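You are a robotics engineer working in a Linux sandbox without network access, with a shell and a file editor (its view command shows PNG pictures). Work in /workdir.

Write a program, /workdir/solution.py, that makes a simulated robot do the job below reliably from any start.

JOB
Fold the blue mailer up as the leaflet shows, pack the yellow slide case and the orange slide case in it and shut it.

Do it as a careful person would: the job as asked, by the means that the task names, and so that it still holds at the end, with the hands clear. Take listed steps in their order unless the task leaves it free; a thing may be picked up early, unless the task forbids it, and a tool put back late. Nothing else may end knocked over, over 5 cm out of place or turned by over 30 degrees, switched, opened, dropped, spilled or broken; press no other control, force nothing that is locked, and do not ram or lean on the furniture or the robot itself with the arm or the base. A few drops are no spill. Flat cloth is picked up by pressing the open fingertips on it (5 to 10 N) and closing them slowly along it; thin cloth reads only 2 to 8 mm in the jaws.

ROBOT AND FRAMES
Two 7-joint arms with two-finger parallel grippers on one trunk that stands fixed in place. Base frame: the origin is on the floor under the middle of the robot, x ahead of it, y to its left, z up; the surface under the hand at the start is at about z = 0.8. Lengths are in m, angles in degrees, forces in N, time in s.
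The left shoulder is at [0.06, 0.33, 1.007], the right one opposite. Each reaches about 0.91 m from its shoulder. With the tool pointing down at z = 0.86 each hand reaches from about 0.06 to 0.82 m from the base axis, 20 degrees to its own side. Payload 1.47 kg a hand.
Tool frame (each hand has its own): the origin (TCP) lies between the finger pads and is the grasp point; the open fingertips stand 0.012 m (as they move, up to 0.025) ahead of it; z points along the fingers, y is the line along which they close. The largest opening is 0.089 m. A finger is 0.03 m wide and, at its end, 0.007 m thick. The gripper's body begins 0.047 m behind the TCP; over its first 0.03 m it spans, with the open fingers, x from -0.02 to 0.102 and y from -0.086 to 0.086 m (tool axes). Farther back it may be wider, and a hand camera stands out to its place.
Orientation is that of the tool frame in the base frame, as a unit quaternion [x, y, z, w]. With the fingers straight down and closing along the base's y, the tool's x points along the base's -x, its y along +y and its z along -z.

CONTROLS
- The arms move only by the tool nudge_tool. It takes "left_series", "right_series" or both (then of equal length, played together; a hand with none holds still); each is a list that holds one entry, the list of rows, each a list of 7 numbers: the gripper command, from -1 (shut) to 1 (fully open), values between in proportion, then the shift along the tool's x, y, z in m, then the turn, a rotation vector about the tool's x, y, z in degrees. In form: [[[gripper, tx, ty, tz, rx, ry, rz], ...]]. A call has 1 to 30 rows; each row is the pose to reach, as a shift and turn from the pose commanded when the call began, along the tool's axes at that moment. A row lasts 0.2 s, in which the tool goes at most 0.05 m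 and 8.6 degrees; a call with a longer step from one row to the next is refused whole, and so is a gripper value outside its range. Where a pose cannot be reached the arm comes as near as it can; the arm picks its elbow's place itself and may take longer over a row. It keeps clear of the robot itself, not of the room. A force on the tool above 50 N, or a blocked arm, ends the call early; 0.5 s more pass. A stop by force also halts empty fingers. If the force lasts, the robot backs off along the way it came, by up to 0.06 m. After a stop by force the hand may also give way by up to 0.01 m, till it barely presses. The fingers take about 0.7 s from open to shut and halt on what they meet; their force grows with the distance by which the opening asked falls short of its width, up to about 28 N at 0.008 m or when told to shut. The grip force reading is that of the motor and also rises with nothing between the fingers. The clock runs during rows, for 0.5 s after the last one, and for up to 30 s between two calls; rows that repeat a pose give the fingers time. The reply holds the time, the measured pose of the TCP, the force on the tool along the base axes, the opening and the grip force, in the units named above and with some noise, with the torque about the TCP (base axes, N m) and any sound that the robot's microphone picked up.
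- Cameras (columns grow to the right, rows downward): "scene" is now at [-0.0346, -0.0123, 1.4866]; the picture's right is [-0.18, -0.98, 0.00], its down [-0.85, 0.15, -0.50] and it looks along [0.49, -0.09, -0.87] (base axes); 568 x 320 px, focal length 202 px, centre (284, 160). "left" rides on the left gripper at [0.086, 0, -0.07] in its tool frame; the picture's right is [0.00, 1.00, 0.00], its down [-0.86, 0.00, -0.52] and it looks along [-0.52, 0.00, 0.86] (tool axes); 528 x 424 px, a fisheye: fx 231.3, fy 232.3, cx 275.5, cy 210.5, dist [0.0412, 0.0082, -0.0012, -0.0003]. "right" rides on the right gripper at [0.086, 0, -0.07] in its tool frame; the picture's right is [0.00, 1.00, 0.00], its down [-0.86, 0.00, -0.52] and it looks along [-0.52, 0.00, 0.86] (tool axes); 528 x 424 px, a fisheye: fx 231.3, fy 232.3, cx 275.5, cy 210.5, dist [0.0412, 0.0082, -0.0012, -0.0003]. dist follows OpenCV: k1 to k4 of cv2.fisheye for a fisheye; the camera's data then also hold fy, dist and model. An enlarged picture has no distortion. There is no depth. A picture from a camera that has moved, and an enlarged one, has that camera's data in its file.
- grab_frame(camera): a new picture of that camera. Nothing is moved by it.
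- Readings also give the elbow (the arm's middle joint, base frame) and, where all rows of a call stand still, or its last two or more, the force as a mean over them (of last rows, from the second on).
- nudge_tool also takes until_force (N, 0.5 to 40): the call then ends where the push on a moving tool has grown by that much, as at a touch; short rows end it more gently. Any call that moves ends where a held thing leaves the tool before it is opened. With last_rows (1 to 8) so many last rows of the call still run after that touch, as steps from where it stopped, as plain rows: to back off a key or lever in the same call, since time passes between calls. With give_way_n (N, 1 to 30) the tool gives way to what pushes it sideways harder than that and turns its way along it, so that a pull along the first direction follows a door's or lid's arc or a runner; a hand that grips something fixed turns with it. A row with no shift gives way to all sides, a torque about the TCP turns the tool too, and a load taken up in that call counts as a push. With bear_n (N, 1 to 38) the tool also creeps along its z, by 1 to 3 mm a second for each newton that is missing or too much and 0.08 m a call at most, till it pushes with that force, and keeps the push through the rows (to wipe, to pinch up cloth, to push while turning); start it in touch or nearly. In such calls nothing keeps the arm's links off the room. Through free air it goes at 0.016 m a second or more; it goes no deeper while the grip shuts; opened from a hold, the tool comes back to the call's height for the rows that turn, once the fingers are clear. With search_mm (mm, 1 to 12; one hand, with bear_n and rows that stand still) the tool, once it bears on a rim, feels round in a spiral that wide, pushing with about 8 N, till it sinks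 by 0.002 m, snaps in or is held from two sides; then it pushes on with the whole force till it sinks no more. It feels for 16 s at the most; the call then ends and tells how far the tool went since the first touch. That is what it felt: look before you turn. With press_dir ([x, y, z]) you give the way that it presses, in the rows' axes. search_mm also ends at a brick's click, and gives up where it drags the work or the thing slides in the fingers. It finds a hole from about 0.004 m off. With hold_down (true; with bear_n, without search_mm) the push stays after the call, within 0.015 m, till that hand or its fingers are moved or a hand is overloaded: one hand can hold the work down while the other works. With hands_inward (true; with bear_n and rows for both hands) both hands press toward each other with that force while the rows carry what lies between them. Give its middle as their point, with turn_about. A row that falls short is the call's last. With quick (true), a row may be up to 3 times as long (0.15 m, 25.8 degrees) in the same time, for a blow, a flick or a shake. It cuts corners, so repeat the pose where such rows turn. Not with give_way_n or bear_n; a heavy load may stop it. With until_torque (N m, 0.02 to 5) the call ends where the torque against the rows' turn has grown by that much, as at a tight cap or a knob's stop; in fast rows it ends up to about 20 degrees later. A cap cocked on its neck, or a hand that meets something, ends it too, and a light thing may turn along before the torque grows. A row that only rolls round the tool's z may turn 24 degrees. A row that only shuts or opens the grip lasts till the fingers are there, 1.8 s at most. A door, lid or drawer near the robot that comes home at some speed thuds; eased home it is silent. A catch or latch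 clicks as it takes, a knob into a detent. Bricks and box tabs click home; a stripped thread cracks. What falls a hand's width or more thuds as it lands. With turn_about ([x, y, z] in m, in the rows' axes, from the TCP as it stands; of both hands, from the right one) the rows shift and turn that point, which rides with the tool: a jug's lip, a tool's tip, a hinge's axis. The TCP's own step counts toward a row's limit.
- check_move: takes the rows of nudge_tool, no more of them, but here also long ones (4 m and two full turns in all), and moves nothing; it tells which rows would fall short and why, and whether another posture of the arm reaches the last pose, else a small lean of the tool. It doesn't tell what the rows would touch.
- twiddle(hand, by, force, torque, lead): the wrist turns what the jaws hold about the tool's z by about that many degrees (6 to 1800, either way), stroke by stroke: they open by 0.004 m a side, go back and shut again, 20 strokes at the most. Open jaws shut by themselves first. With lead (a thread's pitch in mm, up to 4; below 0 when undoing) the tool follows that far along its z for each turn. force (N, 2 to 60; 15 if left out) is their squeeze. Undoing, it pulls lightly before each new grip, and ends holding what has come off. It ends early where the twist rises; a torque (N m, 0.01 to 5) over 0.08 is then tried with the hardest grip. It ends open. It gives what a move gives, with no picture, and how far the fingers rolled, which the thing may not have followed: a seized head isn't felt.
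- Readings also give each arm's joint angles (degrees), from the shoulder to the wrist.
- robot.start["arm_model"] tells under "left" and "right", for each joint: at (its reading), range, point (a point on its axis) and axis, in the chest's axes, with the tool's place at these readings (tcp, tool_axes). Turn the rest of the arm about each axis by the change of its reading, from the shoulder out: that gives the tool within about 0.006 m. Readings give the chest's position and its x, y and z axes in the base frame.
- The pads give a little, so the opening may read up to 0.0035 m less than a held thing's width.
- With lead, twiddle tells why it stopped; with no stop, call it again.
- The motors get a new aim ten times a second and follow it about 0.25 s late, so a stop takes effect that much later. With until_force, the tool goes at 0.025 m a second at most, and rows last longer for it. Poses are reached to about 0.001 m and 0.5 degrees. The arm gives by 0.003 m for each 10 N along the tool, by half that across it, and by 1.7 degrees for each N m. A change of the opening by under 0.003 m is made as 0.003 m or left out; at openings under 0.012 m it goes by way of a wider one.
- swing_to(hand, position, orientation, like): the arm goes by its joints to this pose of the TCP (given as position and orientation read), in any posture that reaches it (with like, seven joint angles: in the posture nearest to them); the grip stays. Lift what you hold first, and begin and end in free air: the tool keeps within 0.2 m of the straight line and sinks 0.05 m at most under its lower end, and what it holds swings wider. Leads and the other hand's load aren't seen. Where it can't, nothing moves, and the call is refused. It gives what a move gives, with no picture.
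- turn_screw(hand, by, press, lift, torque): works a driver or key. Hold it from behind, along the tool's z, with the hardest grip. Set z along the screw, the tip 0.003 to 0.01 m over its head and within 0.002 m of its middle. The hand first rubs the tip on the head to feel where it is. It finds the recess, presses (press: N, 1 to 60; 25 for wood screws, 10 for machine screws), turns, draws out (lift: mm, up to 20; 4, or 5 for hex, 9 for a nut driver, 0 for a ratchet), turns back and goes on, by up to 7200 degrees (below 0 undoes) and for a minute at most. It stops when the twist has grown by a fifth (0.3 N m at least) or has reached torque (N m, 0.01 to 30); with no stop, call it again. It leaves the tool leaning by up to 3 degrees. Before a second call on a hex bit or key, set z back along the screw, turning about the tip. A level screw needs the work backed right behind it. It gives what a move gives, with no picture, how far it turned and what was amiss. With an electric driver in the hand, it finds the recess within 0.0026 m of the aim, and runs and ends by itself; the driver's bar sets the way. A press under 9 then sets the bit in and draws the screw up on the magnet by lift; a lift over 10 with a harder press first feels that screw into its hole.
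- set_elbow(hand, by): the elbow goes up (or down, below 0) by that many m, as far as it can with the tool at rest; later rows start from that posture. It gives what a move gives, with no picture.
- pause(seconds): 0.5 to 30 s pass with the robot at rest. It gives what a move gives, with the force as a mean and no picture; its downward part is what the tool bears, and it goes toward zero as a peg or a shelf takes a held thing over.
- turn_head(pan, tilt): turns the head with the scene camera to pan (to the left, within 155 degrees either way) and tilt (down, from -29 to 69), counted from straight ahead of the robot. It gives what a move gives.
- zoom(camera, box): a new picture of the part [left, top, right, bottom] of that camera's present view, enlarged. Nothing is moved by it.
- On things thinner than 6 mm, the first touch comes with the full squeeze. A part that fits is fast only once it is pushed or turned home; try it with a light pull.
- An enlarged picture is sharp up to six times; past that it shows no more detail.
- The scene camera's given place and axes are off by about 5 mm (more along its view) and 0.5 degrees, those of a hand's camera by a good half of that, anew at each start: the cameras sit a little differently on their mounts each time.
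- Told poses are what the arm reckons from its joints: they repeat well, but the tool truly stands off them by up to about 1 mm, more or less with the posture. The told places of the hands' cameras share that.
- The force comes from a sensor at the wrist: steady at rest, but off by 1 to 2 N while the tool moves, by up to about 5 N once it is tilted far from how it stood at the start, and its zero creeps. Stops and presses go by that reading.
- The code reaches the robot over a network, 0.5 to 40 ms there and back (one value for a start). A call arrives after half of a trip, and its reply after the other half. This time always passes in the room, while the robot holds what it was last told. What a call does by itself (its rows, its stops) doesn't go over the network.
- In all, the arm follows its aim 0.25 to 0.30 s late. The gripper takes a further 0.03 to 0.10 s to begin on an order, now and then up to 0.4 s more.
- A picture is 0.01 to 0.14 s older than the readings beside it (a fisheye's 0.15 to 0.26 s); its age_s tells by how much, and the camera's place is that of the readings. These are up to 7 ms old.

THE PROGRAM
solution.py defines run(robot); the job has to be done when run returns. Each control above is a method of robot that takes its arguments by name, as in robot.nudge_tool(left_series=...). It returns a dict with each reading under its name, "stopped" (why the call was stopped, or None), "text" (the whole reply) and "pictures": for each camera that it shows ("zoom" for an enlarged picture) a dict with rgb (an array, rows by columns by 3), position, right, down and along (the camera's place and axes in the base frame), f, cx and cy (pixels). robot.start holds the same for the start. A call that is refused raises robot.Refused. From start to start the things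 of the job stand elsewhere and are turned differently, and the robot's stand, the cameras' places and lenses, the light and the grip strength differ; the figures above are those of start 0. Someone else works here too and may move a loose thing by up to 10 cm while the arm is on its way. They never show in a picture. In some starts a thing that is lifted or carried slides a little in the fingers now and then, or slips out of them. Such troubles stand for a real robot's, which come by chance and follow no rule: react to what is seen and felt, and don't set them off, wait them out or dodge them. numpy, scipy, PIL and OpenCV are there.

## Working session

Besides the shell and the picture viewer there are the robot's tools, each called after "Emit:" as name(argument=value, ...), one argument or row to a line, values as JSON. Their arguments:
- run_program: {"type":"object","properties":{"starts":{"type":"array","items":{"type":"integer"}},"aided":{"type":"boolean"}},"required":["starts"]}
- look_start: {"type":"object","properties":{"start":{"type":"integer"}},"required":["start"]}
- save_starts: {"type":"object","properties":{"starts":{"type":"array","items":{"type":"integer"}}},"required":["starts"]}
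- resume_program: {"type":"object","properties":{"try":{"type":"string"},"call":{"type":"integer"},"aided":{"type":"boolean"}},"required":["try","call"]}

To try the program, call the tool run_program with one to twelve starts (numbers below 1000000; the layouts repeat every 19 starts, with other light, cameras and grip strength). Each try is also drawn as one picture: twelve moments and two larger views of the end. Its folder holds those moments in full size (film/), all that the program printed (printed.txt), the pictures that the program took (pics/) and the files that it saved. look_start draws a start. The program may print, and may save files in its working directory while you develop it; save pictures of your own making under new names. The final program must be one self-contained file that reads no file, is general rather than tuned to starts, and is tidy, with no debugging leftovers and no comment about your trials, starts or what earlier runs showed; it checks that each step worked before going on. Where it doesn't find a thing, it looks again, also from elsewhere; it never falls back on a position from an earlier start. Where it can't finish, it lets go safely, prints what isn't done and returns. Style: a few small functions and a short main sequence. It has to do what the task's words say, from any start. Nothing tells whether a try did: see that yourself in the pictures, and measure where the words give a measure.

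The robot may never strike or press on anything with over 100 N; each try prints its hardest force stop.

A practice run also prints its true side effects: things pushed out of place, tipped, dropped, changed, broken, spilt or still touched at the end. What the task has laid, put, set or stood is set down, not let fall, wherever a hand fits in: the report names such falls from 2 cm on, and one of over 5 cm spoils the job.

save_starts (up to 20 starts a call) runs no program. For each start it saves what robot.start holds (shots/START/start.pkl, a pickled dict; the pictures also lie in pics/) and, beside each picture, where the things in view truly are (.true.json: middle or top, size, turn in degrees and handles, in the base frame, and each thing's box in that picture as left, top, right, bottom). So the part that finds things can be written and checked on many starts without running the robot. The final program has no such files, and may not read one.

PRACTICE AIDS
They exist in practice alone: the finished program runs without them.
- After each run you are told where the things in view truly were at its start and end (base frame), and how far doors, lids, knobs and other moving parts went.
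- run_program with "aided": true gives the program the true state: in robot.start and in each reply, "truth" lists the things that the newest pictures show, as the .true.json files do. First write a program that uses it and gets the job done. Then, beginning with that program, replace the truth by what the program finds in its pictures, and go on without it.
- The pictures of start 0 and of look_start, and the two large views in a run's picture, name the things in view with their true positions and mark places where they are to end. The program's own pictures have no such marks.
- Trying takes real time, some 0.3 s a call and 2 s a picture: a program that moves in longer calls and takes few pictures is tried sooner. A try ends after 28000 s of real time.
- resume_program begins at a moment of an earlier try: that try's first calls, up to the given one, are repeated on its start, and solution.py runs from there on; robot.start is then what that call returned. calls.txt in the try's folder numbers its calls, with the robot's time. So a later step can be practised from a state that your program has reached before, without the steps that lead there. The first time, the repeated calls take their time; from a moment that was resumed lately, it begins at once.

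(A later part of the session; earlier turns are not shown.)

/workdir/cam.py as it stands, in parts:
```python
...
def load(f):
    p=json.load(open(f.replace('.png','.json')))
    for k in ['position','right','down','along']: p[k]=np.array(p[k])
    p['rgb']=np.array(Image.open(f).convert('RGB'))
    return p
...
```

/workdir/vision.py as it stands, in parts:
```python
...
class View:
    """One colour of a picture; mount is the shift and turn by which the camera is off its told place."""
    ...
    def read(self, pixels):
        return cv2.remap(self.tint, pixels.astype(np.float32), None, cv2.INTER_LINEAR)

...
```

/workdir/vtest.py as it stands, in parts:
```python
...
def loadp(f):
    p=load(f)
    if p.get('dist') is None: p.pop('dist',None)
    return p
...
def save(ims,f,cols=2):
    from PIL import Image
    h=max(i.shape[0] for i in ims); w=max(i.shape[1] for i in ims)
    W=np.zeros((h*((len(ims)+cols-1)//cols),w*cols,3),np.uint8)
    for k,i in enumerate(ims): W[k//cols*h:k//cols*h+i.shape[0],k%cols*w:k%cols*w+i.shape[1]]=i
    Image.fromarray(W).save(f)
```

```bash
cd /workdir && cat steps.py main.py
```

```text
# ---------------------------------------------------------------- moves that the steps share

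def travel(arms, box, goals):
    """Takes the hands up, across and down to their goals in free air, and zeroes their forces there."""
    above = {hand: shifted(goal, Z * max(0, box.place[2] + TRAVEL_HEIGHT - goal[2])) for hand, goal in goals.items()}
    free = arms.move({hand: [shifted(arms.aim[hand], Z * max(0, top[2] - arms.aim[hand][2])), top]
                      for hand, top in above.items()}, rest=1)
    for hand in goals:
        if free and len(goals) == 2:
            arms.raise_elbow(hand, above[hand])
        if (abs(arms.measured(hand) - arms.aim[hand]) > (2, 2, 2, 0.8, 0.8, 0.8, 1, 1)).any():
            arms.aim[hand] = arms.measured(hand)
    if not (free and arms.move({hand: [above[hand], goal] for hand, goal in goals.items()}, 30, rest=1)):
        raise Unfinished('a hand is blocked on its way')
    arms.zero.update({hand: np.array(arms.reply[hand + '_force']) for hand in goals})


def lookout(box, hand, y, yaw=270):
    """From here the hand's camera looks along the mailer, or across it with a yaw of 180."""
    return box.pose((0, y, 110), yaw * SIDE[hand])


def inspect(arms, box, hand, y, expected, yaw=270):
    """Surveys the mailer from two places above y, after creases were folded to about the expected angles."""
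    box.angles.update(expected)
    for higher in (0, 110):
        views = []
        for aside in (0 * X, 70 * box.way(X if yaw == 270 else -Y)):
            travel(arms, box, {hand: shifted(lookout(box, hand, y, yaw), aside + higher * Z)})
            views += look(arms, 'blue', [hand])
        if survey(box, views, *expected):
            return
    raise Unfinished('the mailer is not to be seen')


def ease_off(arms, hand):
    arms.move({hand: [shifted(arms.measured(hand), 8 * Z)]}, 5)


def hold(arms, box, hand, y, lean, force, watch):
    """Pins the mailer down at y with shut fingers, while the other hand looks on from above watch."""
    def at(height):
        return box.pose((0, y, height + 6 * np.sin(np.radians(lean))), 180 * SIDE[hand], lean * SIDE[hand] * Y)
    for _ in range(3):
        travel(arms, box, {hand: at(110), OTHER[hand]: lookout(box, OTHER[hand], watch)})
        if not survey(box, look(arms, 'blue', [OTHER[hand]])):
            inspect(arms, box, OTHER[hand], watch, {})
        travel(arms, box, {hand: at(6)})
        arms.press(hand, force)
        if survey(box, look(arms, 'blue', [OTHER[hand]])) and np.linalg.norm(arms.position(hand) - at(3)[:3]) < 15:
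            return
        ease_off(arms, hand)
    raise Unfinished('the mailer does not stay under the holding hand')


def pry(arms, box, hand, yaw, hinge, flat, length):
    """Bends a flat panel up by the friction of a pad on its edge, so that the edge stays off the board."""
    def at(angle, inward, height):
        along, normal = swing(flat, Z, angle)
        return box.pose(hinge + (length - inward) * along + 1.5 * normal + height * Z, yaw, 5 * flat, 45, flat)
    outward = box.way(flat)
    travel(arms, box, {hand: at(0, -7, 8)})
    for _ in range(2):
        arms.move({hand: [at(0, -7, -2.5)]}, 4)
        floor, push = min(2, arms.position(hand)[2] - at(0, -7, 0)[2]) - 1.2, 5.5
        arms.move({hand: [at(0, push, floor)]}, 3)
        while arms.force(hand) @ outward < 13 and push < 13:
            push += min(4, (14.5 - arms.force(hand) @ outward) / 1.6)
            arms.move({hand: [at(0, push, floor)]}, 3)
        arms.move({hand: [at(angle, push, floor) for angle in np.linspace(4, 48, 7)]})
        caught = arms.force(hand) @ outward > 3
        arms.move({hand: [shifted(arms.aim[hand], 10 * outward), at(24, -7, 0), at(0, -7, 6)]}, 8)
        if caught:
            return


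def fold(arms, box, name, y, watch, peak, dwell, wanted):
    """With the left hand, folds a flat panel over to peak, till it springs back to no less than wanted."""
    _, flat, crease, corners = PANELS[name]
    hinge, length = crease * flat + (0, y, 1.5), max(np.array(corners) @ flat[:2]) - crease
    yaw = 270 if flat[0] else 180

    def at(angle):
        along, normal = swing(flat, Z, angle)
        lean, edge = np.interp(angle, (80, 150), (5, 25)), hinge + length * along + 1.5 * normal
        if angle < 84:
            margin = np.interp(angle, (50, 84), (5, 0))
            point = edge - min(8 + margin, edge[2] - 1) * Z - margin * flat
        else:
            point = edge - 8 * along + 6 * max(0, np.sin(np.radians(angle + lean - 180))) * normal
        return box.pose(point, yaw, lean * flat, 45, flat)
    for _ in range(7):
        start = max(12, box.angles[name] - 25)
        if box.angles[name] > 25:
            travel(arms, box, {'left': shifted(at(start), 7 * box.way(flat))})
            peak, dwell = peak + 5, dwell * 1.5
        else:
            pry(arms, box, 'left', yaw, hinge, flat, length)
        arms.move({'left': [at(angle) for angle in np.linspace(start, peak, int((peak - start) / 9))]}, 10)
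        arms.settle('left', 17)
        bent = np.linalg.norm(arms.force('left')) > 1.8
        arms.robot.pause(seconds=min(dwell, 30) if bent else 0.5)
        arms.move({'left': [at(angle) for angle in np.linspace(peak - 10, 0.4 * peak, 6)]})
        inspect(arms, box, 'left', watch, {name: wanted + 5 if bent else 15})
        if box.angles[name] >= wanted:
            return
    if box.angles[name] < wanted - 12:
        raise Unfinished(f'the {name} does not stay folded')


# ---------------------------------------------------------------- the blank

def find_blank(arms, box):
    """Finds the blank, feels its height, and learns from its outline how the hand cameras sit."""
    def shape(values):
        arms.mount['left'][:], arms.mount['right'][:] = values[4:10], values[10:]
        return mailer_faces(values[:4], {})
    spread = np.r_[10, 10, 10, 3, np.tile(np.repeat((3, 0.3), 3), 2)]
    for attempt in range(3):
        views = look(arms, 'blue', arms.mount)
        place, share = search(views, mailer_faces(np.zeros(4), {}), box.place[2], range(-30, 31, 3))
        if share < 0.7:
            travel(arms, box, {h: box.pose((-60, SIDE[h] * (200 + 100 * attempt), 300), 0, gap=45) for h in OTHER})
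            continue
        box.place, views = place, views[:2]
        for yaw in (90, 180, 270):
            travel(arms, box, {h: box.pose((0, 60 + 170 * SIDE[h], 110), yaw * SIDE[h], gap=45) for h in OTHER})
            views += look(arms, 'blue')
        values = fit(views, shape, np.r_[place, np.zeros(12)], spread, (20, 12, 6, 3))
        if min(agreement([view], shape(values)) for view in views[2:]) < ENOUGH_EDGE_POINTS:
            continue
        box.place = values[:4]
        travel(arms, box, {'right': box.pose((0, -40, 13), -270)})
        if arms.shift('right', -22 * Z, 1.5, until_force=3):
            continue
        values[2], spread[2] = arms.position('right')[2] - tip_length(0) - 3, 0
        values[4:] = 0
        values = fit(views, shape, values, spread, (14, 8, 4, 3))
        shape(values)
        box.place = values[:4]
        return
    raise Unfinished('the blank is not to be found')


def make_room(arms, box):
    """Draws the blank away from a case that lies where a finger has to go."""
    for _ in range(2):
        inspect(arms, box, 'right', -110, {})
        views = look(arms, 'yellow', ['right']) + look(arms, 'orange', ['right'])
        if all(view.share(box.at(grid(np.s_[-25:26:2, -202:-177:2, 18:19]))) < 0.03 for view in views):
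            return
        hold(arms, box, 'right', -40, 30, 8, 150)
        arms.shift('right', box.way(26 * Y), 5)
        box.place[:3] += box.way(21 * Y)
        ease_off(arms, 'right')


def fold_sides(arms, box):
    hold(arms, box, 'right', -40, 35, 32, 90)
    for end in ENDS:
        fold(arms, box, end + ' side', 30, 50, 149, 12, 82)


def fold_ear(arms, box, hand, name):
    """Leads shut fingers round the crease of an ear, which stands on its edge."""
    sign, flat = ENDS[name.split()[0]], PANELS[name][1]

    def at(angle):
        along, normal = swing(flat, -sign * X, angle)
        finger = max(abs(normal[:2]) @ (6, 15), abs(normal[:2]) @ (12.5, 8))
        return box.pose((77.5 * sign, 0, 10) + 74 * flat + 34 * along + (1.5 + finger) * normal, 270 * SIDE[hand])
    start, peak = box.angles[name] - 25, 150 if box.angles[name] < 40 else 162
    travel(arms, box, {hand: at(start)})
    arms.move({hand: [at(angle) for angle in np.linspace(start + 10, peak, 16)]})
    arms.robot.pause(seconds=4)
    arms.move({hand: [at(angle) for angle in np.linspace(peak - 15, 55, 5)]})


def fold_ears(arms, box, hand, part):
    for _ in range(4):
        ears = [name for name in PANELS if part in name and box.angles[name] < 70]
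        if not ears:
            return
        for name in ears:
            fold_ear(arms, box, hand, name)
        inspect(arms, box, hand, 50 * SIDE[hand], dict.fromkeys(ears, 85))
    raise Unfinished(f'a {part} does not stay in')


def turn_ears_in(arms, box):
    box.angles.update({name: -17 for name in PANELS if name.endswith(' ear')})
    fold_ears(arms, box, 'left', 'back ear')
    ease_off(arms, 'right')
    hold(arms, box, 'left', 48, 35, 32, -80)
    fold_ears(arms, box, 'right', 'front ear')


# ---------------------------------------------------------------- the front wall

LOCKED = {'near side': 89, 'far side': 89, 'near front ear': 89.5, 'far front ear': 89.5,
          'front wall': 89.5, 'wall top': 82, 'inner wall': 97}


def front_pose(box, y, z, lean, gap=0, pad=None):
    """The right hand on the mailer's middle line, its wrist leant toward the front."""
    return box.pose((0, y, z), -180, -lean * Y, gap, pad)


def raise_front(arms, box):
    """Lifts the front wall by the edge of the inner wall, so that a finger gets under it."""
    def at(wall, knee, inward=6.2):
        _, y, z = (0, -76.5, 1.5) + 48 * swing(-Y, Z, wall)[0] + 47.5 * swing(-Y, Z, wall + knee)[0]
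        return front_pose(box, y + inward, max(z - 9, 2.7), 22, 45, -Y)
    arc = ((0, 10), (4, 17), (9, 22), (16, 27), (25, 30), (35, 34), (45, 37), (55, 38))
    for _ in range(5):
        pry(arms, box, 'right', -180, np.array([0, -121.5, 1.5]), -Y, 50.5)
        arms.move({'right': [at(0, 10, -4)] + [at(*angles) for angles in arc]}, 8)
        arms.move({'right': [front_pose(box, y, z, 22, 45, -Y) for y, z in ((-150, 60), (-165, 90))]}, 15)
        inspect(arms, box, 'right', -120, {'front wall': 28, 'inner wall': 15})
        if box.angles['front wall'] > 18:
            return
    raise Unfinished('the front wall does not come up')


def crease_top(arms, box):
    """Pushes the front wall upright from below, goes over it, and presses the wall top flat on the ears."""
    travel(arms, box, {'right': front_pose(box, -172, 12, 35)})
    arms.move({'right': [front_pose(box, y, z, 35) for y, z in ((-125, 14), (-105, 28), (-85, 38), (-83, 60))]}, 8)
    way = ((-75, 66, 25), (-66, 64, 12), (-66, 57, 0), (-68, 50, 0), (-68, 45, 0), (-69, 41, 0))
    arms.move({'right': [front_pose(box, *point) for point in way]}, 3, rest=20)


def roll_pose(box, angle, lean, gap=None, along=28):
    """The right hand astride the front wall, its inner finger on the inner wall, which is rolled over by angle."""
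    down, normal = swing(-Y, Z, 90 + angle)
    across, up = swing(Y, Z, lean)[0], swing(Y, Z, lean + 90)[0]
    finger = max(0, -6 * across @ normal, -(12.5 * across + 8 * up) @ normal)
    _, y, z = (0, -76.5, 46.5) + 6.5 * swing(-Y, Z, 90 + angle / 2)[0] + along * down + (1.5 + finger) * normal
    return front_pose(box, y, z, lean, (y + 78) / across[1] if gap is None else gap, Y)


def pinch_pose(box, gap, depth, lean=12):
    """The right hand leant inward, its outer pad reaching depth down past the front wall's upper edge."""
    _, y, z = (0, -78, 47) - depth * swing(Z, Y, lean)[0]
    return np.r_[front_pose(box, y, z, -lean, max(gap, (-68.5 - y) / np.cos(np.radians(lean))), -Y)[:7], gap]


def roll_front(arms, box):
    """Rolls the inner wall in; a low, slanting pinch lifts its tabs over the base, and they drop into their slots."""
    astride = ((80, 0, 0, 9), (80, 0, 64, 14), (80, 25, 64, 22))
    arms.move({'right': [roll_pose(box, *stage) for stage in astride]}, 4, rest=2)
    arms.move({'right': [roll_pose(box, *stage) for stage in ((90, 25), (110, 20), (130, 12), (145, 5))]}, 3)
    for _ in range(4):
        for stage in ((33, 28), (27, 29), (21, 28), (14, 27), (7, 26)):
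            arms.move({'right': [pinch_pose(box, *stage)]}, 3, rest=1)
        if arms.gap('right') < 16:
            break
    for stage in ((12, 30), (16, 33), (20, 33)):
        arms.move({'right': [pinch_pose(box, *stage)]}, 3, rest=1)
    arms.move({'right': [front_pose(box, -70, z, 0, 40) for z in (22, 60)]}, 10)


def fold_front(arms, box):
    raise_front(arms, box)
    arms.clicks = 0
    for _ in range(3):
        crease_top(arms, box)
        roll_front(arms, box)
        box.angles.update(LOCKED)
        inspect(arms, box, 'right', -30, {'front wall': 89}, 180)
        if box.angles['front wall'] > 70:
            break
    else:
        raise Unfinished('the tabs are not in their slots')
    box.angles.update(LOCKED)
    for z in (42, 37, 32):
        arms.move({'right': [front_pose(box, -69, 60, 0)]}, 20)
        arms.move({'right': [front_pose(box, -69, z, 0)]}, 3, rest=2)
        if arms.clicks >= 2:
            break


# ---------------------------------------------------------------- the lid

def crease_lid(arms, box):
    """Folds the wings square, and the tuck only half way: its spring is what keeps the lid shut."""
    ease_off(arms, 'left')
    hold(arms, box, 'right', 168, 30, 32, 290)
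    for end in ENDS:
        fold(arms, box, end + ' wing', 226, 260, 176, 6, 90)
    fold(arms, box, 'tuck', 0, 260, 92, 0.5, 33)


def raise_back(arms, box):
    """Wedges a slanting finger under the lid and pushes lid and back wall upright."""
    def at(y, z):
        return box.pose((0, y, z), 180, 45 * Y)
    for _ in range(3):
        ease_off(arms, 'right')
        hold(arms, box, 'right', -25, 12, 20, 200)
        travel(arms, box, {'left': at(315, 6)})
        arms.move({'left': [at(278, 5), at(268, 10), at(254, 13)]}, 6)
        wedge = [(67.5, -24.5) + 187 * swing(Y, Z, angle)[0][1:] for angle in (20, 30, 40, 50)]
        push = [(76.5, 1.5) + radius * swing(Y, Z, angle)[0][1:] for radius, angle in ((130, 58), (100, 75), (85, 90))]
        arms.move({'left': [at(*point) for point in wedge + push]}, 12)
        arms.robot.pause(seconds=4)
        arms.move({'left': [at(120, 70), at(200, 55)]}, 15)
        ease_off(arms, 'right')
        inspect(arms, box, 'right', 10, {'back wall': 45}, 180)
        if box.angles['back wall'] > 30:
            return
        arms.move({'left': [at(330, 30)]})
    raise Unfinished('the back wall does not come up')


def lid_pose(box, opening, wall=90):
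    """The left hand astride the lid's crease: one finger behind the back wall, one on the lid, open by opening."""
    lean = min(45, opening + 13)
    (along, normal), across = swing(Y, Z, 180 - opening), swing(-Y, Z, lean)[0]
    point = (0, 76.5, 1.5) + 45.5 * swing(Y, Z, wall)[0] + 52 * along + (1.5 + max(0, -6 * across @ normal)) * normal
    return box.pose(point, 180, lean * Y, max(55, (point[1] - 78) / across[1]), -Y)


def fence_pose(box, y, z, lean=0):
    """The right hand with the narrow sides of its fingers toward the mailer, their corners at y, z."""
    return box.pose((0, y, z) - 15 * swing(Y, Z, lean)[0], -270, -lean * Y, 40)


def shut(arms, box):
    """The left hand lowers the lid; the right one braces the front wall, then leads the tuck in behind it."""
    for _ in range(3):
        inspect(arms, box, 'right', -30, {}, 180)
        travel(arms, box, {'right': fence_pose(box, -88, 40, 40)})
        arms.move({'right': [fence_pose(box, -78.5, 40, 40)], 'left': [lid_pose(box, 135, 45)]}, 10, rest=2)
        stages = ((115, 62), (100, 78), (88, 88), (70,), (55,), (40,), (30,), (22,))
        arms.move({'left': [lid_pose(box, *stage) for stage in stages]}, 6)
        arms.move({'right': [fence_pose(box, *point) for point in ((-95, 42, 40), (-106, 60, 20), (-102, 76))]}, 10)
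        arc = [(-57, 89.5) + 36.5 * swing(-Y, -Z, angle - 22)[0][1:] for angle in (45, 60, 75, 90, 100)]
        arms.move({'right': [fence_pose(box, *point) for point in arc]}, 3)
        arms.move({'right': [fence_pose(box, -66, 51)], 'left': [lid_pose(box, 16), lid_pose(box, 10)]}, 2)
        arms.move({'right': [fence_pose(box, -90, 55)]}, 4)
        arms.move({'left': [lid_pose(box, 4), lid_pose(box, -2)]}, 2)
        arms.robot.pause(seconds=8)
        arms.move({'left': [shifted(arms.aim['left'], box.way(way)) for way in ((0, 8, 10), (0, 120, 40))]}, 8)
        travel(arms, box, {'right': lookout(box, 'right', 0, 180)})
        if look(arms, 'blue', ['right'])[0].share(box.at(grid(np.s_[-72:-71, -60:100:4, 60:120:4]))) < 0.01:
            return
    raise Unfinished('the lid does not stay shut')


# ---------------------------------------------------------------- the slide cases

def grasp_pose(case, height, gap):
    """The right hand across the case, with the tips of the shut grip at height over its middle."""
    yaw, lean = wrap(case[3], 180) - 180, np.r_[case[4:], 0]
    return np.r_[pose(case[:3] - height * attitude(yaw, lean).apply(Z), yaw, lean, CASE[1])[:7], gap]


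def fit_case(views, guess):
    """The case's pose near guess, or None if the last view does not bear it out."""
    case = fit(views, case_faces, guess, np.array([10, 10, 8, 8, 10, 10]), (16, 10, 6, 4, 3))
    return case if agreement(views[-1:], case_faces(case)) > 30 else None


def find_case(arms, box, colour):
    """Looks for a slide case from one place after another, and measures it from two sides."""
    for x, y in ((0, -250), (0, -250), (0, -120), (-40, -400), (60, -300), (0, -250)):
        travel(arms, box, {'right': box.pose((x, y, 170), -180, gap=72)})
        views = look(arms, colour, ['right'])
        spot, share = search(views, case_faces(np.zeros(6)), box.place[2] + 14, range(0, 180, 6))
        if share > 0.55:
            guess = np.r_[spot - (0, 0, 7, 0), 0, 0]
            travel(arms, box, {'right': grasp_pose(guess, 70, 72)})
            case = fit_case(views + look(arms, colour, ['right']), guess)
            if case is not None:
                return case
    raise Unfinished(f'the {colour} slide case is not to be found')


def holds_case(arms):
    return abs(arms.gap('right') - CASE[1]) < 6 and arms.reply['right_grip_force'] > 8


def pick(arms, box, case):
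    """Takes the case by the upper half of its sides, which leaves room for the fingers in the mailer."""
    arms.move({'right': [grasp_pose(case, 45, 72), grasp_pose(case, 16, 72)]}, 15)
    if arms.move({'right': [grasp_pose(case, -1, 72)]}, 5, until_force=8):
        arms.move({'right': [grasp_pose(case, -1, 47)]}, rest=3)
    if not holds_case(arms):
        arms.move({'right': [np.r_[arms.aim['right'][:7], 72]]}, rest=2)
        return False
    level = np.r_[case[:2], box.place[2] + 75, case[3], 0, 0]
    arms.move({'right': [grasp_pose(case, 15, 47), grasp_pose(level, -1, 47)]}, 12)
    return holds_case(arms)


def place(arms, box, y):
    """Carries the case just over the front wall and sets it down at y; tells whether it came all the way."""
    def at(y, z, gap=47):
        return np.r_[box.pose((0, y, z), -180, gap=CASE[1])[:7], gap]
    arms.move({'right': [at(-125, 74), at(-24, 74)]}, 25)
    if y > 0:
        arms.move({'right': [at(-20, 35), at(y, 25)]}, 12)
    if holds_case(arms):
        arms.move({'right': [at(y, 9.5)]}, 5, until_force=8)
    arrived = holds_case(arms)
    arms.move({'right': [np.r_[arms.aim['right'][:7], 60]]}, rest=3)
    arms.shift('right', 25 * Z, 10)
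    return arrived


def lies_packed(arms, box, colour, y):
    """Whether the case lies flat at y in the mailer, clear of where the wings and the tuck go."""
    guess = np.r_[box.at((0, y, 12)), box.place[3], 0, 0]
    travel(arms, box, {'right': lookout(box, 'right', 0, 180)})
    case = fit_case(look(arms, colour, ['right']), guess)
    return case is not None and (abs(box.local(np.vstack(case_faces(case))) - (0, y, 0)) < (63, 36, 30)).all()


def pack(arms, box, colour, y):
    for _ in range(6):
        inspect(arms, box, 'right', 0, {}, 180)
        if pick(arms, box, find_case(arms, box, colour)) and place(arms, box, y) and lies_packed(arms, box, colour, y):
            return
    raise Unfinished(f'the {colour} slide case does not lie flat in the mailer')


def withdraw(arms, box):
    """Sets down a case that is still held, and takes the hands clear."""
    if holds_case(arms):
        arms.shift('right', Z * (box.place[2] - arms.aim['right'][2]), 5, until_force=6)
    arms.move({hand: [np.r_[arms.measured(hand)[:7], arms.gap(hand) + 8]] for hand in OTHER}, rest=2)
    arms.move({hand: [shifted(arms.aim[hand], (0, 0, 40)), shifted(arms.aim[hand], (0, 50 * SIDE[hand], 90))]
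               for hand in OTHER}, 20)
# ---------------------------------------------------------------- the job

STEPS = [('find the blank', find_blank),
         ('make room for the fingers', make_room),
         ('fold the sides up', fold_sides),
         ('turn the ears in', turn_ears_in),
         ('roll and lock the front wall', fold_front),
         ('fold the wings and the tuck', crease_lid),
         ('raise the back wall', raise_back),
         ('pack the yellow slide case', lambda arms, box: pack(arms, box, 'yellow', 41)),
         ('pack the orange slide case', lambda arms, box: pack(arms, box, 'orange', -24)),
         ('shut the lid', shut)]


def run(robot):
    arms, box = Arms(robot), Box()
    for number, (_, step) in enumerate(STEPS):
        try:
            step(arms, box)
        except (Unfinished, robot.Refused) as reason:
            print(f'Stopped: {reason}. Not done:', ', '.join(title for title, _ in STEPS[number:]))
            break
    withdraw(arms, box)
```

```bash
cd /workdir && cat dbg.py mk.py exp.py && cat t6.py t7.py vtest.py
```

```text
# ======== debug layer
import pickle, time, functools
NAMES={'right side':'far side','left side':'near side','right back ear':'far back ear','left back ear':'near back ear','right front ear':'far front ear','left front ear':'near front ear','front wall':'front wall','wall top':'wall top','inner wall':'inner wall','back wall':'back wall','lid':'lid','right lid wing':'far wing','left lid wing':'near wing','lid flap':'tuck'}
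SH=lambda n:''.join(w[0] for w in n.split()).upper() if ' ' in n else n[:3].upper()
SH=lambda n,f=SH:'FRW' if n=='front wall' else f(n)
G={'T':{},'last':{},'n':0,'pics':[]}
_log=open('log.txt','w')
def log(*a): print(*a,file=_log,flush=True)
np.set_printoptions(suppress=True)
def both(*a): print(*a); log(*a)
def truth(rep):
    t=rep.get('truth') or []; t=t['things'] if isinstance(t,dict) else t
    return {a['name']:a for a in t}
def true_state():
    T=G['T']; m=T.get('blue mailer')
    return (np.r_[1000*np.array(m['centre'][:2]),815,m['yaw']] if m else None),{v:T['blue mailer '+k]['now'] for k,v in NAMES.items() if 'blue mailer '+k in T}
def look(arms, colour, cameras=OTHER):
    V=[]
    if arms.reply['t']-G.get('tt',-9)>4: G['T']={}
    G['tt']=arms.reply['t']
    for c in cameras:
        r=arms.robot.grab_frame(camera=c); G['T'].update(truth(r)); V.append(View(r['pictures'][c], colour, arms.mount[c]))
    G['views']=V
    return V
def peek(arms,tag=''):
    if not AIDED(arms): return
    look(arms,'blue'); p,a=true_state()
    ch=' '.join(f'{SH(k)}={v:.0f}' for k,v in a.items() if abs(v-G['last'].get(k,0))>0.9); G['last'].update({k:v for k,v in a.items() if abs(v-G['last'].get(k,0))>0.9})
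    log('      peek',tag,None if p is None else p[[0,1,3]].round(),ch)
AIDED=lambda arms:'truth' in arms.robot.start
_survey=survey
def survey(box,views,*creases):
    before=(box.place.copy(),dict(box.angles)); t=time.process_time(); now=G['arms'].reply['t']
    ok=_survey(box,views,*creases)
    p,a=true_state(); G['n']+=1
    pickle.dump(dict(views=[(v.picture,v.mount.copy()) for v in views],before=before,creases=creases,place=p,angles=a,t=now),open(f"sv{G['n']:02d}.pkl",'wb')) if SAVE else None
    n=[agreement([v],mailer_faces(box.place,box.angles)) for v in views]
    s=' '.join(f"{SH(k)}={v:.0f}"+(f"/{a[k]:.0f}" if k in a else '') for k,v in box.angles.items() if k in creases or (k in a and abs(a[k]-v)>(14 if k.endswith(' ear') else 6)))
    log(f"   sv{G['n']} t={now:.0f}",n,(box.place if p is None else box.place-p)[[0,1,3]].round(1),s,'' if ok else 'NOT SEEN',f'{time.process_time()-t:.1f}s')
    if (abs(box.place-before[0])>10).any(): log('   MOVED',(box.place-before[0]).round())
    if p is not None and (abs(box.place-p)[[0,1,3]]>(6,4,2)).any(): log('   BAD PLACE')
    G['last'].update(a)
    if ORACLE and p is not None: box.angles.update(a)
    return ok
_fit_case=fit_case
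def fit_case(views,guess):
    c=_fit_case(views,guess); G['n']+=1
    T={k:v for k,v in G['T'].items() if 'slide case' in k}
    pickle.dump(dict(views=[(v.picture,v.mount.copy()) for v in views],guess=guess,truth=T),open(f"cs{G['n']:02d}.pkl",'wb')) if SAVE else None
    s=''
    if c is not None:
        s=f'{c.round(1)} {[agreement([v],case_faces(c)) for v in views]}'
        if T:
            t=min(T.values(),key=lambda t:np.linalg.norm(1000*np.array(t['centre'])-c[:3])); s+=f" err {(c[:3]-1000*np.array(t['centre'])).round(1)} {wrap(c[3]-t['yaw'],180):.1f} tilt {t['tilt']}"
    log(f"   cs{G['n']}",s or 'None')
    return c
_move=Arms.move
def _logged(self,ways,*a,**k):
    import sys
    ok=_move(self,ways,*a,**k); f=sys._getframe(1)
    while f.f_code.co_name in('shift',): f=f.f_back
    name=f.f_code.co_name
    with open('state.txt','a') as o: o.write(repr((self.reply['t'],dict(aim={h:v.tolist() for h,v in self.aim.items()},zero={h:v.tolist() for h,v in self.zero.items()},mount={h:v.tolist() for h,v in self.mount.items()},place=G['box'].place.tolist(),angles={k:float(v) for k,v in G['box'].angles.items()})))+'\n')
    err={h:self.position(h)-self.aim[h][:3] for h in ways}
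    if name!='travel' or max(np.linalg.norm(e) for e in err.values())>2.5:
        log(f"    {self.reply['t']:.1f} {name}",*[f"{h[0]} e=%.1f,%.1f,%.1f F=%.1f,%.1f,%.1f g={self.gap(h):.1f}/{self.reply[h+'_grip_force']:.0f}"%(*err[h],*self.force(h)) for h in ways],'' if ok else 'STOP',*([self.reply[h+'_joint angles'] for h in ways] if max(np.linalg.norm(e) for e in err.values())>25 else []))
    if name in PEEK: peek(self)
    if name in('pick','place','carry') and 'case' in PEEK and AIDED(self):
        V=look(self,'blue',['right']); G['n']+=1; hand=self.measured('right'); R=attitude(hand[3],hand[4:7]); tips=hand[:3]+tip_length(54)*R.apply(Z)
        T={k:v for k,v in G['T'].items() if 'slide case' in k}
        if T:
            k,t=min(T.items(),key=lambda t:np.linalg.norm(1000*np.array(t[1]['centre'])-tips))
            log('      case',G['n'],k[0],R.inv().apply(1000*np.array(t['centre'])-tips).round(),round(wrap(t['yaw']-hand[3],180)),t['tilt'])
            pickle.dump(dict(views=[(v.picture,v.mount.copy()) for v in V],hand=hand,truth=T),open(f"ih{G['n']:02d}.pkl",'wb'))
    return ok
Arms.move=_logged
class Spy:
    def __init__(s,r): s.r=r
    def __getattr__(s,n):
        f=getattr(s.r,n)
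        if n in('start','Refused'): return f
        def g(**k):
            rep=f(**k)
            if n=='swing_to': log('    SWING',k['hand'],np.round(k['like']),rep[k['hand']+'_joint angles'],rep['t'])
            for line in rep['text'].split('\n'):
                if line.split(':')[0] not in rep and not line.startswith(('truth','picture','left joints allow','right joints allow')) and n not in('grab_frame','zoom') or 'heard' in line: log('    TEXT',n,line[:260])
            return rep
        return g
def run(robot):
    robot=Spy(robot)
    arms,box=Arms(robot),Box(); G['box']=box; G['arms']=arms
    if STATE:
        for k in ('aim','zero','mount'): setattr(arms,k,{h:np.array(v) for h,v in STATE[k].items()})
        box.place,box.angles=np.array(STATE['place']),STATE['angles']
    for title,step in (CUSTOM or STEPS[FIRST:LAST]):
        log('==',title,arms.reply['t'],*[np.round(arms.reply[h+'_joint angles']).astype(int) for h in OTHER])
        try: step(arms,box)
        except (Unfinished,robot.Refused) as reason:
            both('FAILED',title,arms.reply['t'],reason); break
        if step is find_blank: log('mount',arms.mount['left'].round(2),arms.mount['right'].round(2),box.place.round(1))
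    else: both('all done',arms.reply['t'])
    if LAST>=10 and not CUSTOM: withdraw(arms,box)
"""mk.py final | mk.py [first=N] [last=N] [at=TRY/CALL] [peek=a,b] [save=1] [custom=file]"""
import sys,glob
parts=[open(f).read().strip()+'\n' for f in ('core.py','vision.py','steps.py','main.py')]
src='\n\n'.join(parts)
if sys.argv[1:]!=['final']:
    o=dict(a.split('=') for a in sys.argv[1:]); state=None
    if 'at' in o:
        n,call=o['at'].split('/'); d=glob.glob(f'runs/{n}*')[0]
        t=[float(l.split()[1]) for l in open(d+'/calls.txt') if l.split()[0]==call][0]
        a=[x for x in map(eval,open(d+'/state.txt')) if x[0]<=t+0.06][-1]; print(d,t,a[0]); state=a[1]
    src+=f"\n\nORACLE={o.get('oracle',0)}\nSTATE={state!r}\nFIRST,LAST,SAVE,PEEK,CUSTOM={o.get('first',0)},{o.get('last',10)},{o.get('save',1)},{o.get('peek','').split(',')!r},None\n"+open('dbg.py').read()
    if 'custom' in o: src+=open(o['custom']).read()
open('solution.py','w').write(src)

CUSTOM=[STEPS[0],STEPS[7],STEPS[8]]
exec(open('vtest.py').read())
import glob
files=sorted(f for r in sys.argv[1].split(',') for f in glob.glob(f'runs/{r}*/cs*.pkl'))
D=[]
for f in files:
    d=pickle.load(open(f,'rb'))
    if not d['truth']: continue
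    n,t=min(d['truth'].items(),key=lambda t:np.linalg.norm(1000*np.array(t[1]['centre'][:2])-d['guess'][:2]))
    D.append((f,d,t,[View(p,n.split()[0],m) for p,m in d['views']],n[0]))
for size in eval(sys.argv[2]):
    CASE=np.array(size); E=[]
    for f,d,t,V,n in D:
        c=fit(V,case_faces,d['guess'],np.array([10,10,8,8,10,10]),(16,10,6,4,3))
        a=[agreement([v],case_faces(c)) for v in V]; e=c[:3]-1000*np.array(t['centre'])
        if 'v' in sys.argv: print(f[5:-4],n,a,e.round(1),c[4:].round(0),t['tilt'])
        if abs(e).max()<12 and t['tilt']%180==0: E.append((n,len(V),*e,min(a),*c[4:]))
    for n in 'yo':
        for k in (2,1):
            x=np.array([e[2:] for e in E if e[:2]==(n,k)])
            if len(x): print(size,n,k,len(x),x.mean(0).round(1),x.std(0).round(1),x[:,3].min())
exec(open('vtest.py').read())
import glob
CASE=np.array([103,54,17]); ims=[]
for a in sys.argv[1:]:
    r,n=a.split('/'); d=pickle.load(open(f'runs/{r}/cs{int(n):02d}.pkl','rb'))
    n,t=min(d['truth'].items(),key=lambda t:np.linalg.norm(1000*np.array(t[1]['centre'][:2])-d['guess'][:2]))
    V=[View(p,n.split()[0],m) for p,m in d['views']]
    c=fit(V,case_faces,d['guess'],np.array([10,10,8,8,10,10]),(16,10,6,4,3)); print(a,c.round(1),t['centre'],t['tilt'],[agreement([v],case_faces(c)) for v in V])
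    for v in V:
        q=v.project(c[:3]).astype(int); im=draw(v,case_faces(c),2,2); tt=cv2.resize((v.tint*255).clip(0,255).astype(np.uint8),None,fx=2,fy=2)
        s=np.s_[max(0,2*q[1]-140):2*q[1]+140,max(0,2*q[0]-140):2*q[0]+140]
        ims+= [im[s],np.dstack([tt[s]]*3)]
save(ims,'pics/a.png',4)
import sys,json,pickle,cv2
exec(open('core.py').read()); exec(open('vision.py').read())
from cam import load
def loadp(f):
    p=load(f)
    if p.get('dist') is None: p.pop('dist',None)
    return p
def draw(view,faces,scale=2,reach=3):
    im=cv2.resize(view.picture['rgb'],None,fx=scale,fy=scale,interpolation=cv2.INTER_CUBIC)
    for pts,c in ((outline(view,faces)[1],(255,0,0)),(edges(view,faces,reach)[1],(0,255,0))):
        for q in pts: cv2.circle(im,tuple(int(v) for v in ((q+0.5)*scale-0.5)*16),16,c,-1,cv2.LINE_AA,4)
    return im
def save(ims,f,cols=2):
    from PIL import Image
    h=max(i.shape[0] for i in ims); w=max(i.shape[1] for i in ims)
    W=np.zeros((h*((len(ims)+cols-1)//cols),w*cols,3),np.uint8)
    for k,i in enumerate(ims): W[k//cols*h:k//cols*h+i.shape[0],k%cols*w:k%cols*w+i.shape[1]]=i
    Image.fromarray(W).save(f)
```

```bash
cd /workdir && ls runs | tail -30; ls runs/039_start28 runs/039_start28/pics | head -80; du -sh runs; df -h /workdir
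```

```text
033_start2
033_start6
033_start8
034_start8
035_start6
036_start6
037_start13
037_start19
037_start27
037_start37
037_start4
037_start9
038_start10
038_start11
038_start12
038_start14
038_start16
038_start3
038_start5
038_start7
039_start20
039_start21
039_start25
039_start28
039_start32
039_start34
039_start36
039_start38
039_start46
039_start56
runs/039_start28:
calls.txt
film
film.png
log.txt
pics
printed.txt
solution.py
state.txt
sv01.pkl

runs/039_start28/pics:
000_left.json
000_left.png
000_right.json
000_right.png
000_scene.json
000_scene.png
001_left.json
001_left.png
002_right.json
002_right.png
003_scene.json
003_scene.png
008_left.json
008_left.png
009_right.json
009_right.png
013_left.json
013_left.png
014_right.json
014_right.png
017_left.json
017_left.png
018_right.json
018_right.png
026_right.json
026_right.png
029_right.json
029_right.png
033_right.json
033_right.png
036_right.json
036_right.png
040_right.json
040_right.png
043_right.json
043_right.png
047_right.json
047_right.png
050_right.json
050_right.png
1.6G	runs
Filesystem      Size  Used Avail Use% Mounted on
/dev/vda        252G  3.0G   79G   4% /
```

```bash
cd /workdir && cat > t8.py <<'EOF'
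exec(open('vtest.py').read())
ims=[]
for f in sys.argv[2:]:
    p=loadp(f); v=View(p,sys.argv[1],np.zeros(6))
    ims+=[p['rgb'],np.dstack([(v.tint*255).clip(0,255).astype(np.uint8)]*3)]
save(ims,'pics/a.png',2)
EOF
python t8.py yellow runs/039_start28/pics/033_right.png; cat runs/039_start28/log.txt | tail; cat cam.py | head -30
```

```text
== find the blank 0.0 [  82  -48  -44  124  -32   95 -134] [  61  -12  -31  113   -6   77 -148]
    SWING left [ -2.   0.   0. 143.   0.  72. -71.] [-1.7, -26.8, -8.6, 145.0, -4.4, 61.6, -97.5] 5.1
    20.6 find_blank r e=0.0,0.0,0.0 F=-0.1,-0.2,0.4 g=0.0/22 STOP
mount [-0.04  0.45 -7.97  0.12 -0.11  0.32] [-0.6  -1.5  -2.38 -0.16 -0.27 -0.  ] [380.3 167.3 815.7   0.1]
== pack the yellow slide case 20.6 [-34 -28  21 145  11  62  69] [ 76  27 -24 105  14  52 136]
   sv1 t=29 [164, 149] [0.7 1.2 0.2]   2.5s
FAILED pack the yellow slide case 51.6 the yellow slide case is not to be found
import numpy as np, cv2, json
from PIL import Image
def load(f):
    p=json.load(open(f.replace('.png','.json')))
    for k in ['position','right','down','along']: p[k]=np.array(p[k])
    p['rgb']=np.array(Image.open(f).convert('RGB'))
    return p
def project(p,P):
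    d=np.asarray(P,float)-p['position']
    x,y,z=d@p['right'],d@p['down'],d@p['along']
    if p.get('model')=='fisheye':
        r=np.hypot(x,y)+1e-12; th=np.arctan2(r,z); k=p['dist']
        td=th*(1+k[0]*th**2+k[1]*th**4+k[2]*th**6+k[3]*th**8)
        return np.stack([p['cx']+p['f']*td*x/r,p['cy']+p['fy']*td*y/r],-1)
    return np.stack([p['cx']+p['f']*x/z,p['cy']+p.get('fy',p['f'])*y/z],-1)
def rect(p,x0,x1,y0,y1,z,res):
    xs=np.arange(x1,x0,-res); ys=np.arange(y1,y0,-res)
    X,Y=np.meshgrid(xs,ys,indexing='ij')
    uv=project(p,np.stack([X,Y,np.full_like(X,z)],-1)).astype(np.float32)-0.5
    return cv2.remap(p['rgb'],uv[...,0],uv[...,1],cv2.INTER_CUBIC)
```

View /workdir/pics/a.png

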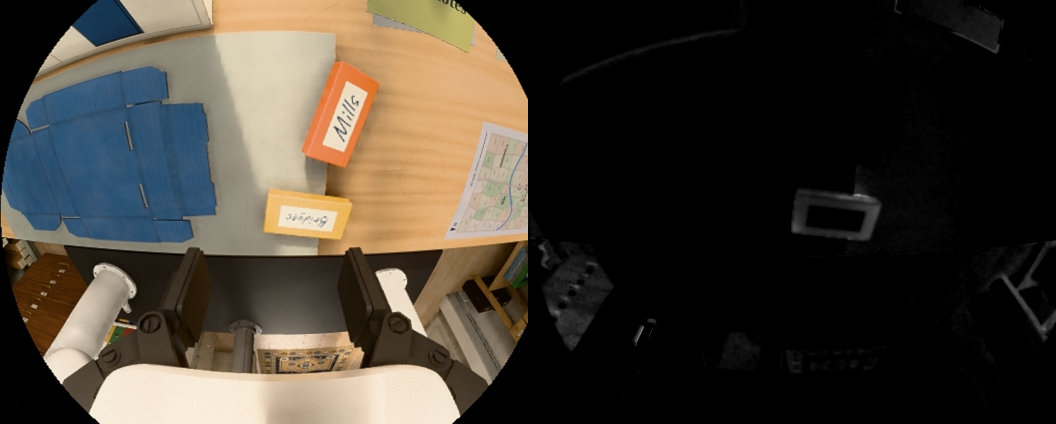

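Emit:
save_starts(
  starts=[19,20,21,22,23,24,25,26,27,28,29,30,31,32,33,34,35,36,37,38],
)

```text
shots/19: start.pkl, pics/000_scene.true.json, pics/000_right.true.json, pics/000_left.true.json
shots/20: start.pkl, pics/000_scene.true.json, pics/000_right.true.json, pics/000_left.true.json
shots/21: start.pkl, pics/000_scene.true.json, pics/000_right.true.json, pics/000_left.true.json
shots/22: start.pkl, pics/000_scene.true.json, pics/000_right.true.json, pics/000_left.true.json
shots/23: start.pkl, pics/000_scene.true.json, pics/000_right.true.json, pics/000_left.true.json
shots/24: start.pkl, pics/000_scene.true.json, pics/000_right.true.json, pics/000_left.true.json
shots/25: start.pkl, pics/000_scene.true.json, pics/000_right.true.json, pics/000_left.true.json
shots/26: start.pkl, pics/000_scene.true.json, pics/000_right.true.json, pics/000_left.true.json
shots/27: start.pkl, pics/000_scene.true.json, pics/000_right.true.json, pics/000_left.true.json
shots/28: start.pkl, pics/000_scene.true.json, pics/000_right.true.json, pics/000_left.true.json
shots/29: start.pkl, pics/000_scene.true.json, pics/000_right.true.json, pics/000_left.true.json
shots/30: start.pkl, pics/000_scene.true.json, pics/000_right.true.json, pics/000_left.true.json
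shots/31: start.pkl, pics/000_scene.true.json, pics/000_right.true.json, pics/000_left.true.json
shots/32: start.pkl, pics/000_scene.true.json, pics/000_right.true.json, pics/000_left.true.json
shots/33: start.pkl, pics/000_scene.true.json, pics/000_right.true.json, pics/000_left.true.json
shots/34: start.pkl, pics/000_scene.true.json, pics/000_right.true.json, pics/000_left.true.json
shots/35: start.pkl, pics/000_scene.true.json, pics/000_right.true.json, pics/000_left.true.json
shots/36: start.pkl, pics/000_scene.true.json, pics/000_right.true.json, pics/000_left.true.json
shots/37: start.pkl, pics/000_scene.true.json, pics/000_right.true.json, pics/000_left.true.json
shots/38: start.pkl, pics/000_scene.true.json, pics/000_right.true.json, pics/000_left.true.json
```

```bash
cd /workdir && ls shots shots/3 shots/3/pics && python -c "
import json
t=json.load(open('shots/3/pics/000_right.true.json'))
t=t['things'] if isinstance(t,dict) else t
for a in t: print(str(a)[:260])
" | grep -v "blue mailer [a-z]"
```

```text
shots:
0
1
10
11
12
13
14
15
16
17
18
19
2
20
21
22
23
24
25
26
27
28
29
3
30
31
32
33
34
35
36
37
38
4
5
6
7
8
9

shots/3:
pics
start.pkl

shots/3/pics:
000_left.json
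000_left.png
000_left.true.json
000_right.json
000_right.png
000_right.true.json
000_scene.json
000_scene.png
000_scene.true.json
{'name': 'blue mailer', 'centre': [0.369, 0.098, 0.816], 'size': [0.153, 0.153, 0.003], 'yaw': 0.0, 'tilt': 0, 'foot_top_z': [0.815, 0.818], 'box': [359, 97, 457, 188]}
{'name': 'yellow slide case', 'centre': [0.303, -0.161, 0.824], 'size': [0.104, 0.055, 0.018], 'yaw': 0.0, 'tilt': 0, 'foot_top_z': [0.815, 0.833], 'box': [244, 65, 284, 134]}
{'name': 'orange slide case', 'centre': [0.433, -0.189, 0.824], 'size': [0.104, 0.055, 0.018], 'yaw': 145.0, 'tilt': 0, 'foot_top_z': [0.815, 0.833], 'box': [221, 144, 279, 208]}
{'name': 'packing board', 'centre': [0.369, 0.125, 0.807], 'size': [0.68, 0.29, 0.015], 'yaw': -90.0, 'tilt': 0, 'foot_top_z': [0.8, 0.815], 'box': [221, 52, 548, 215]}
```

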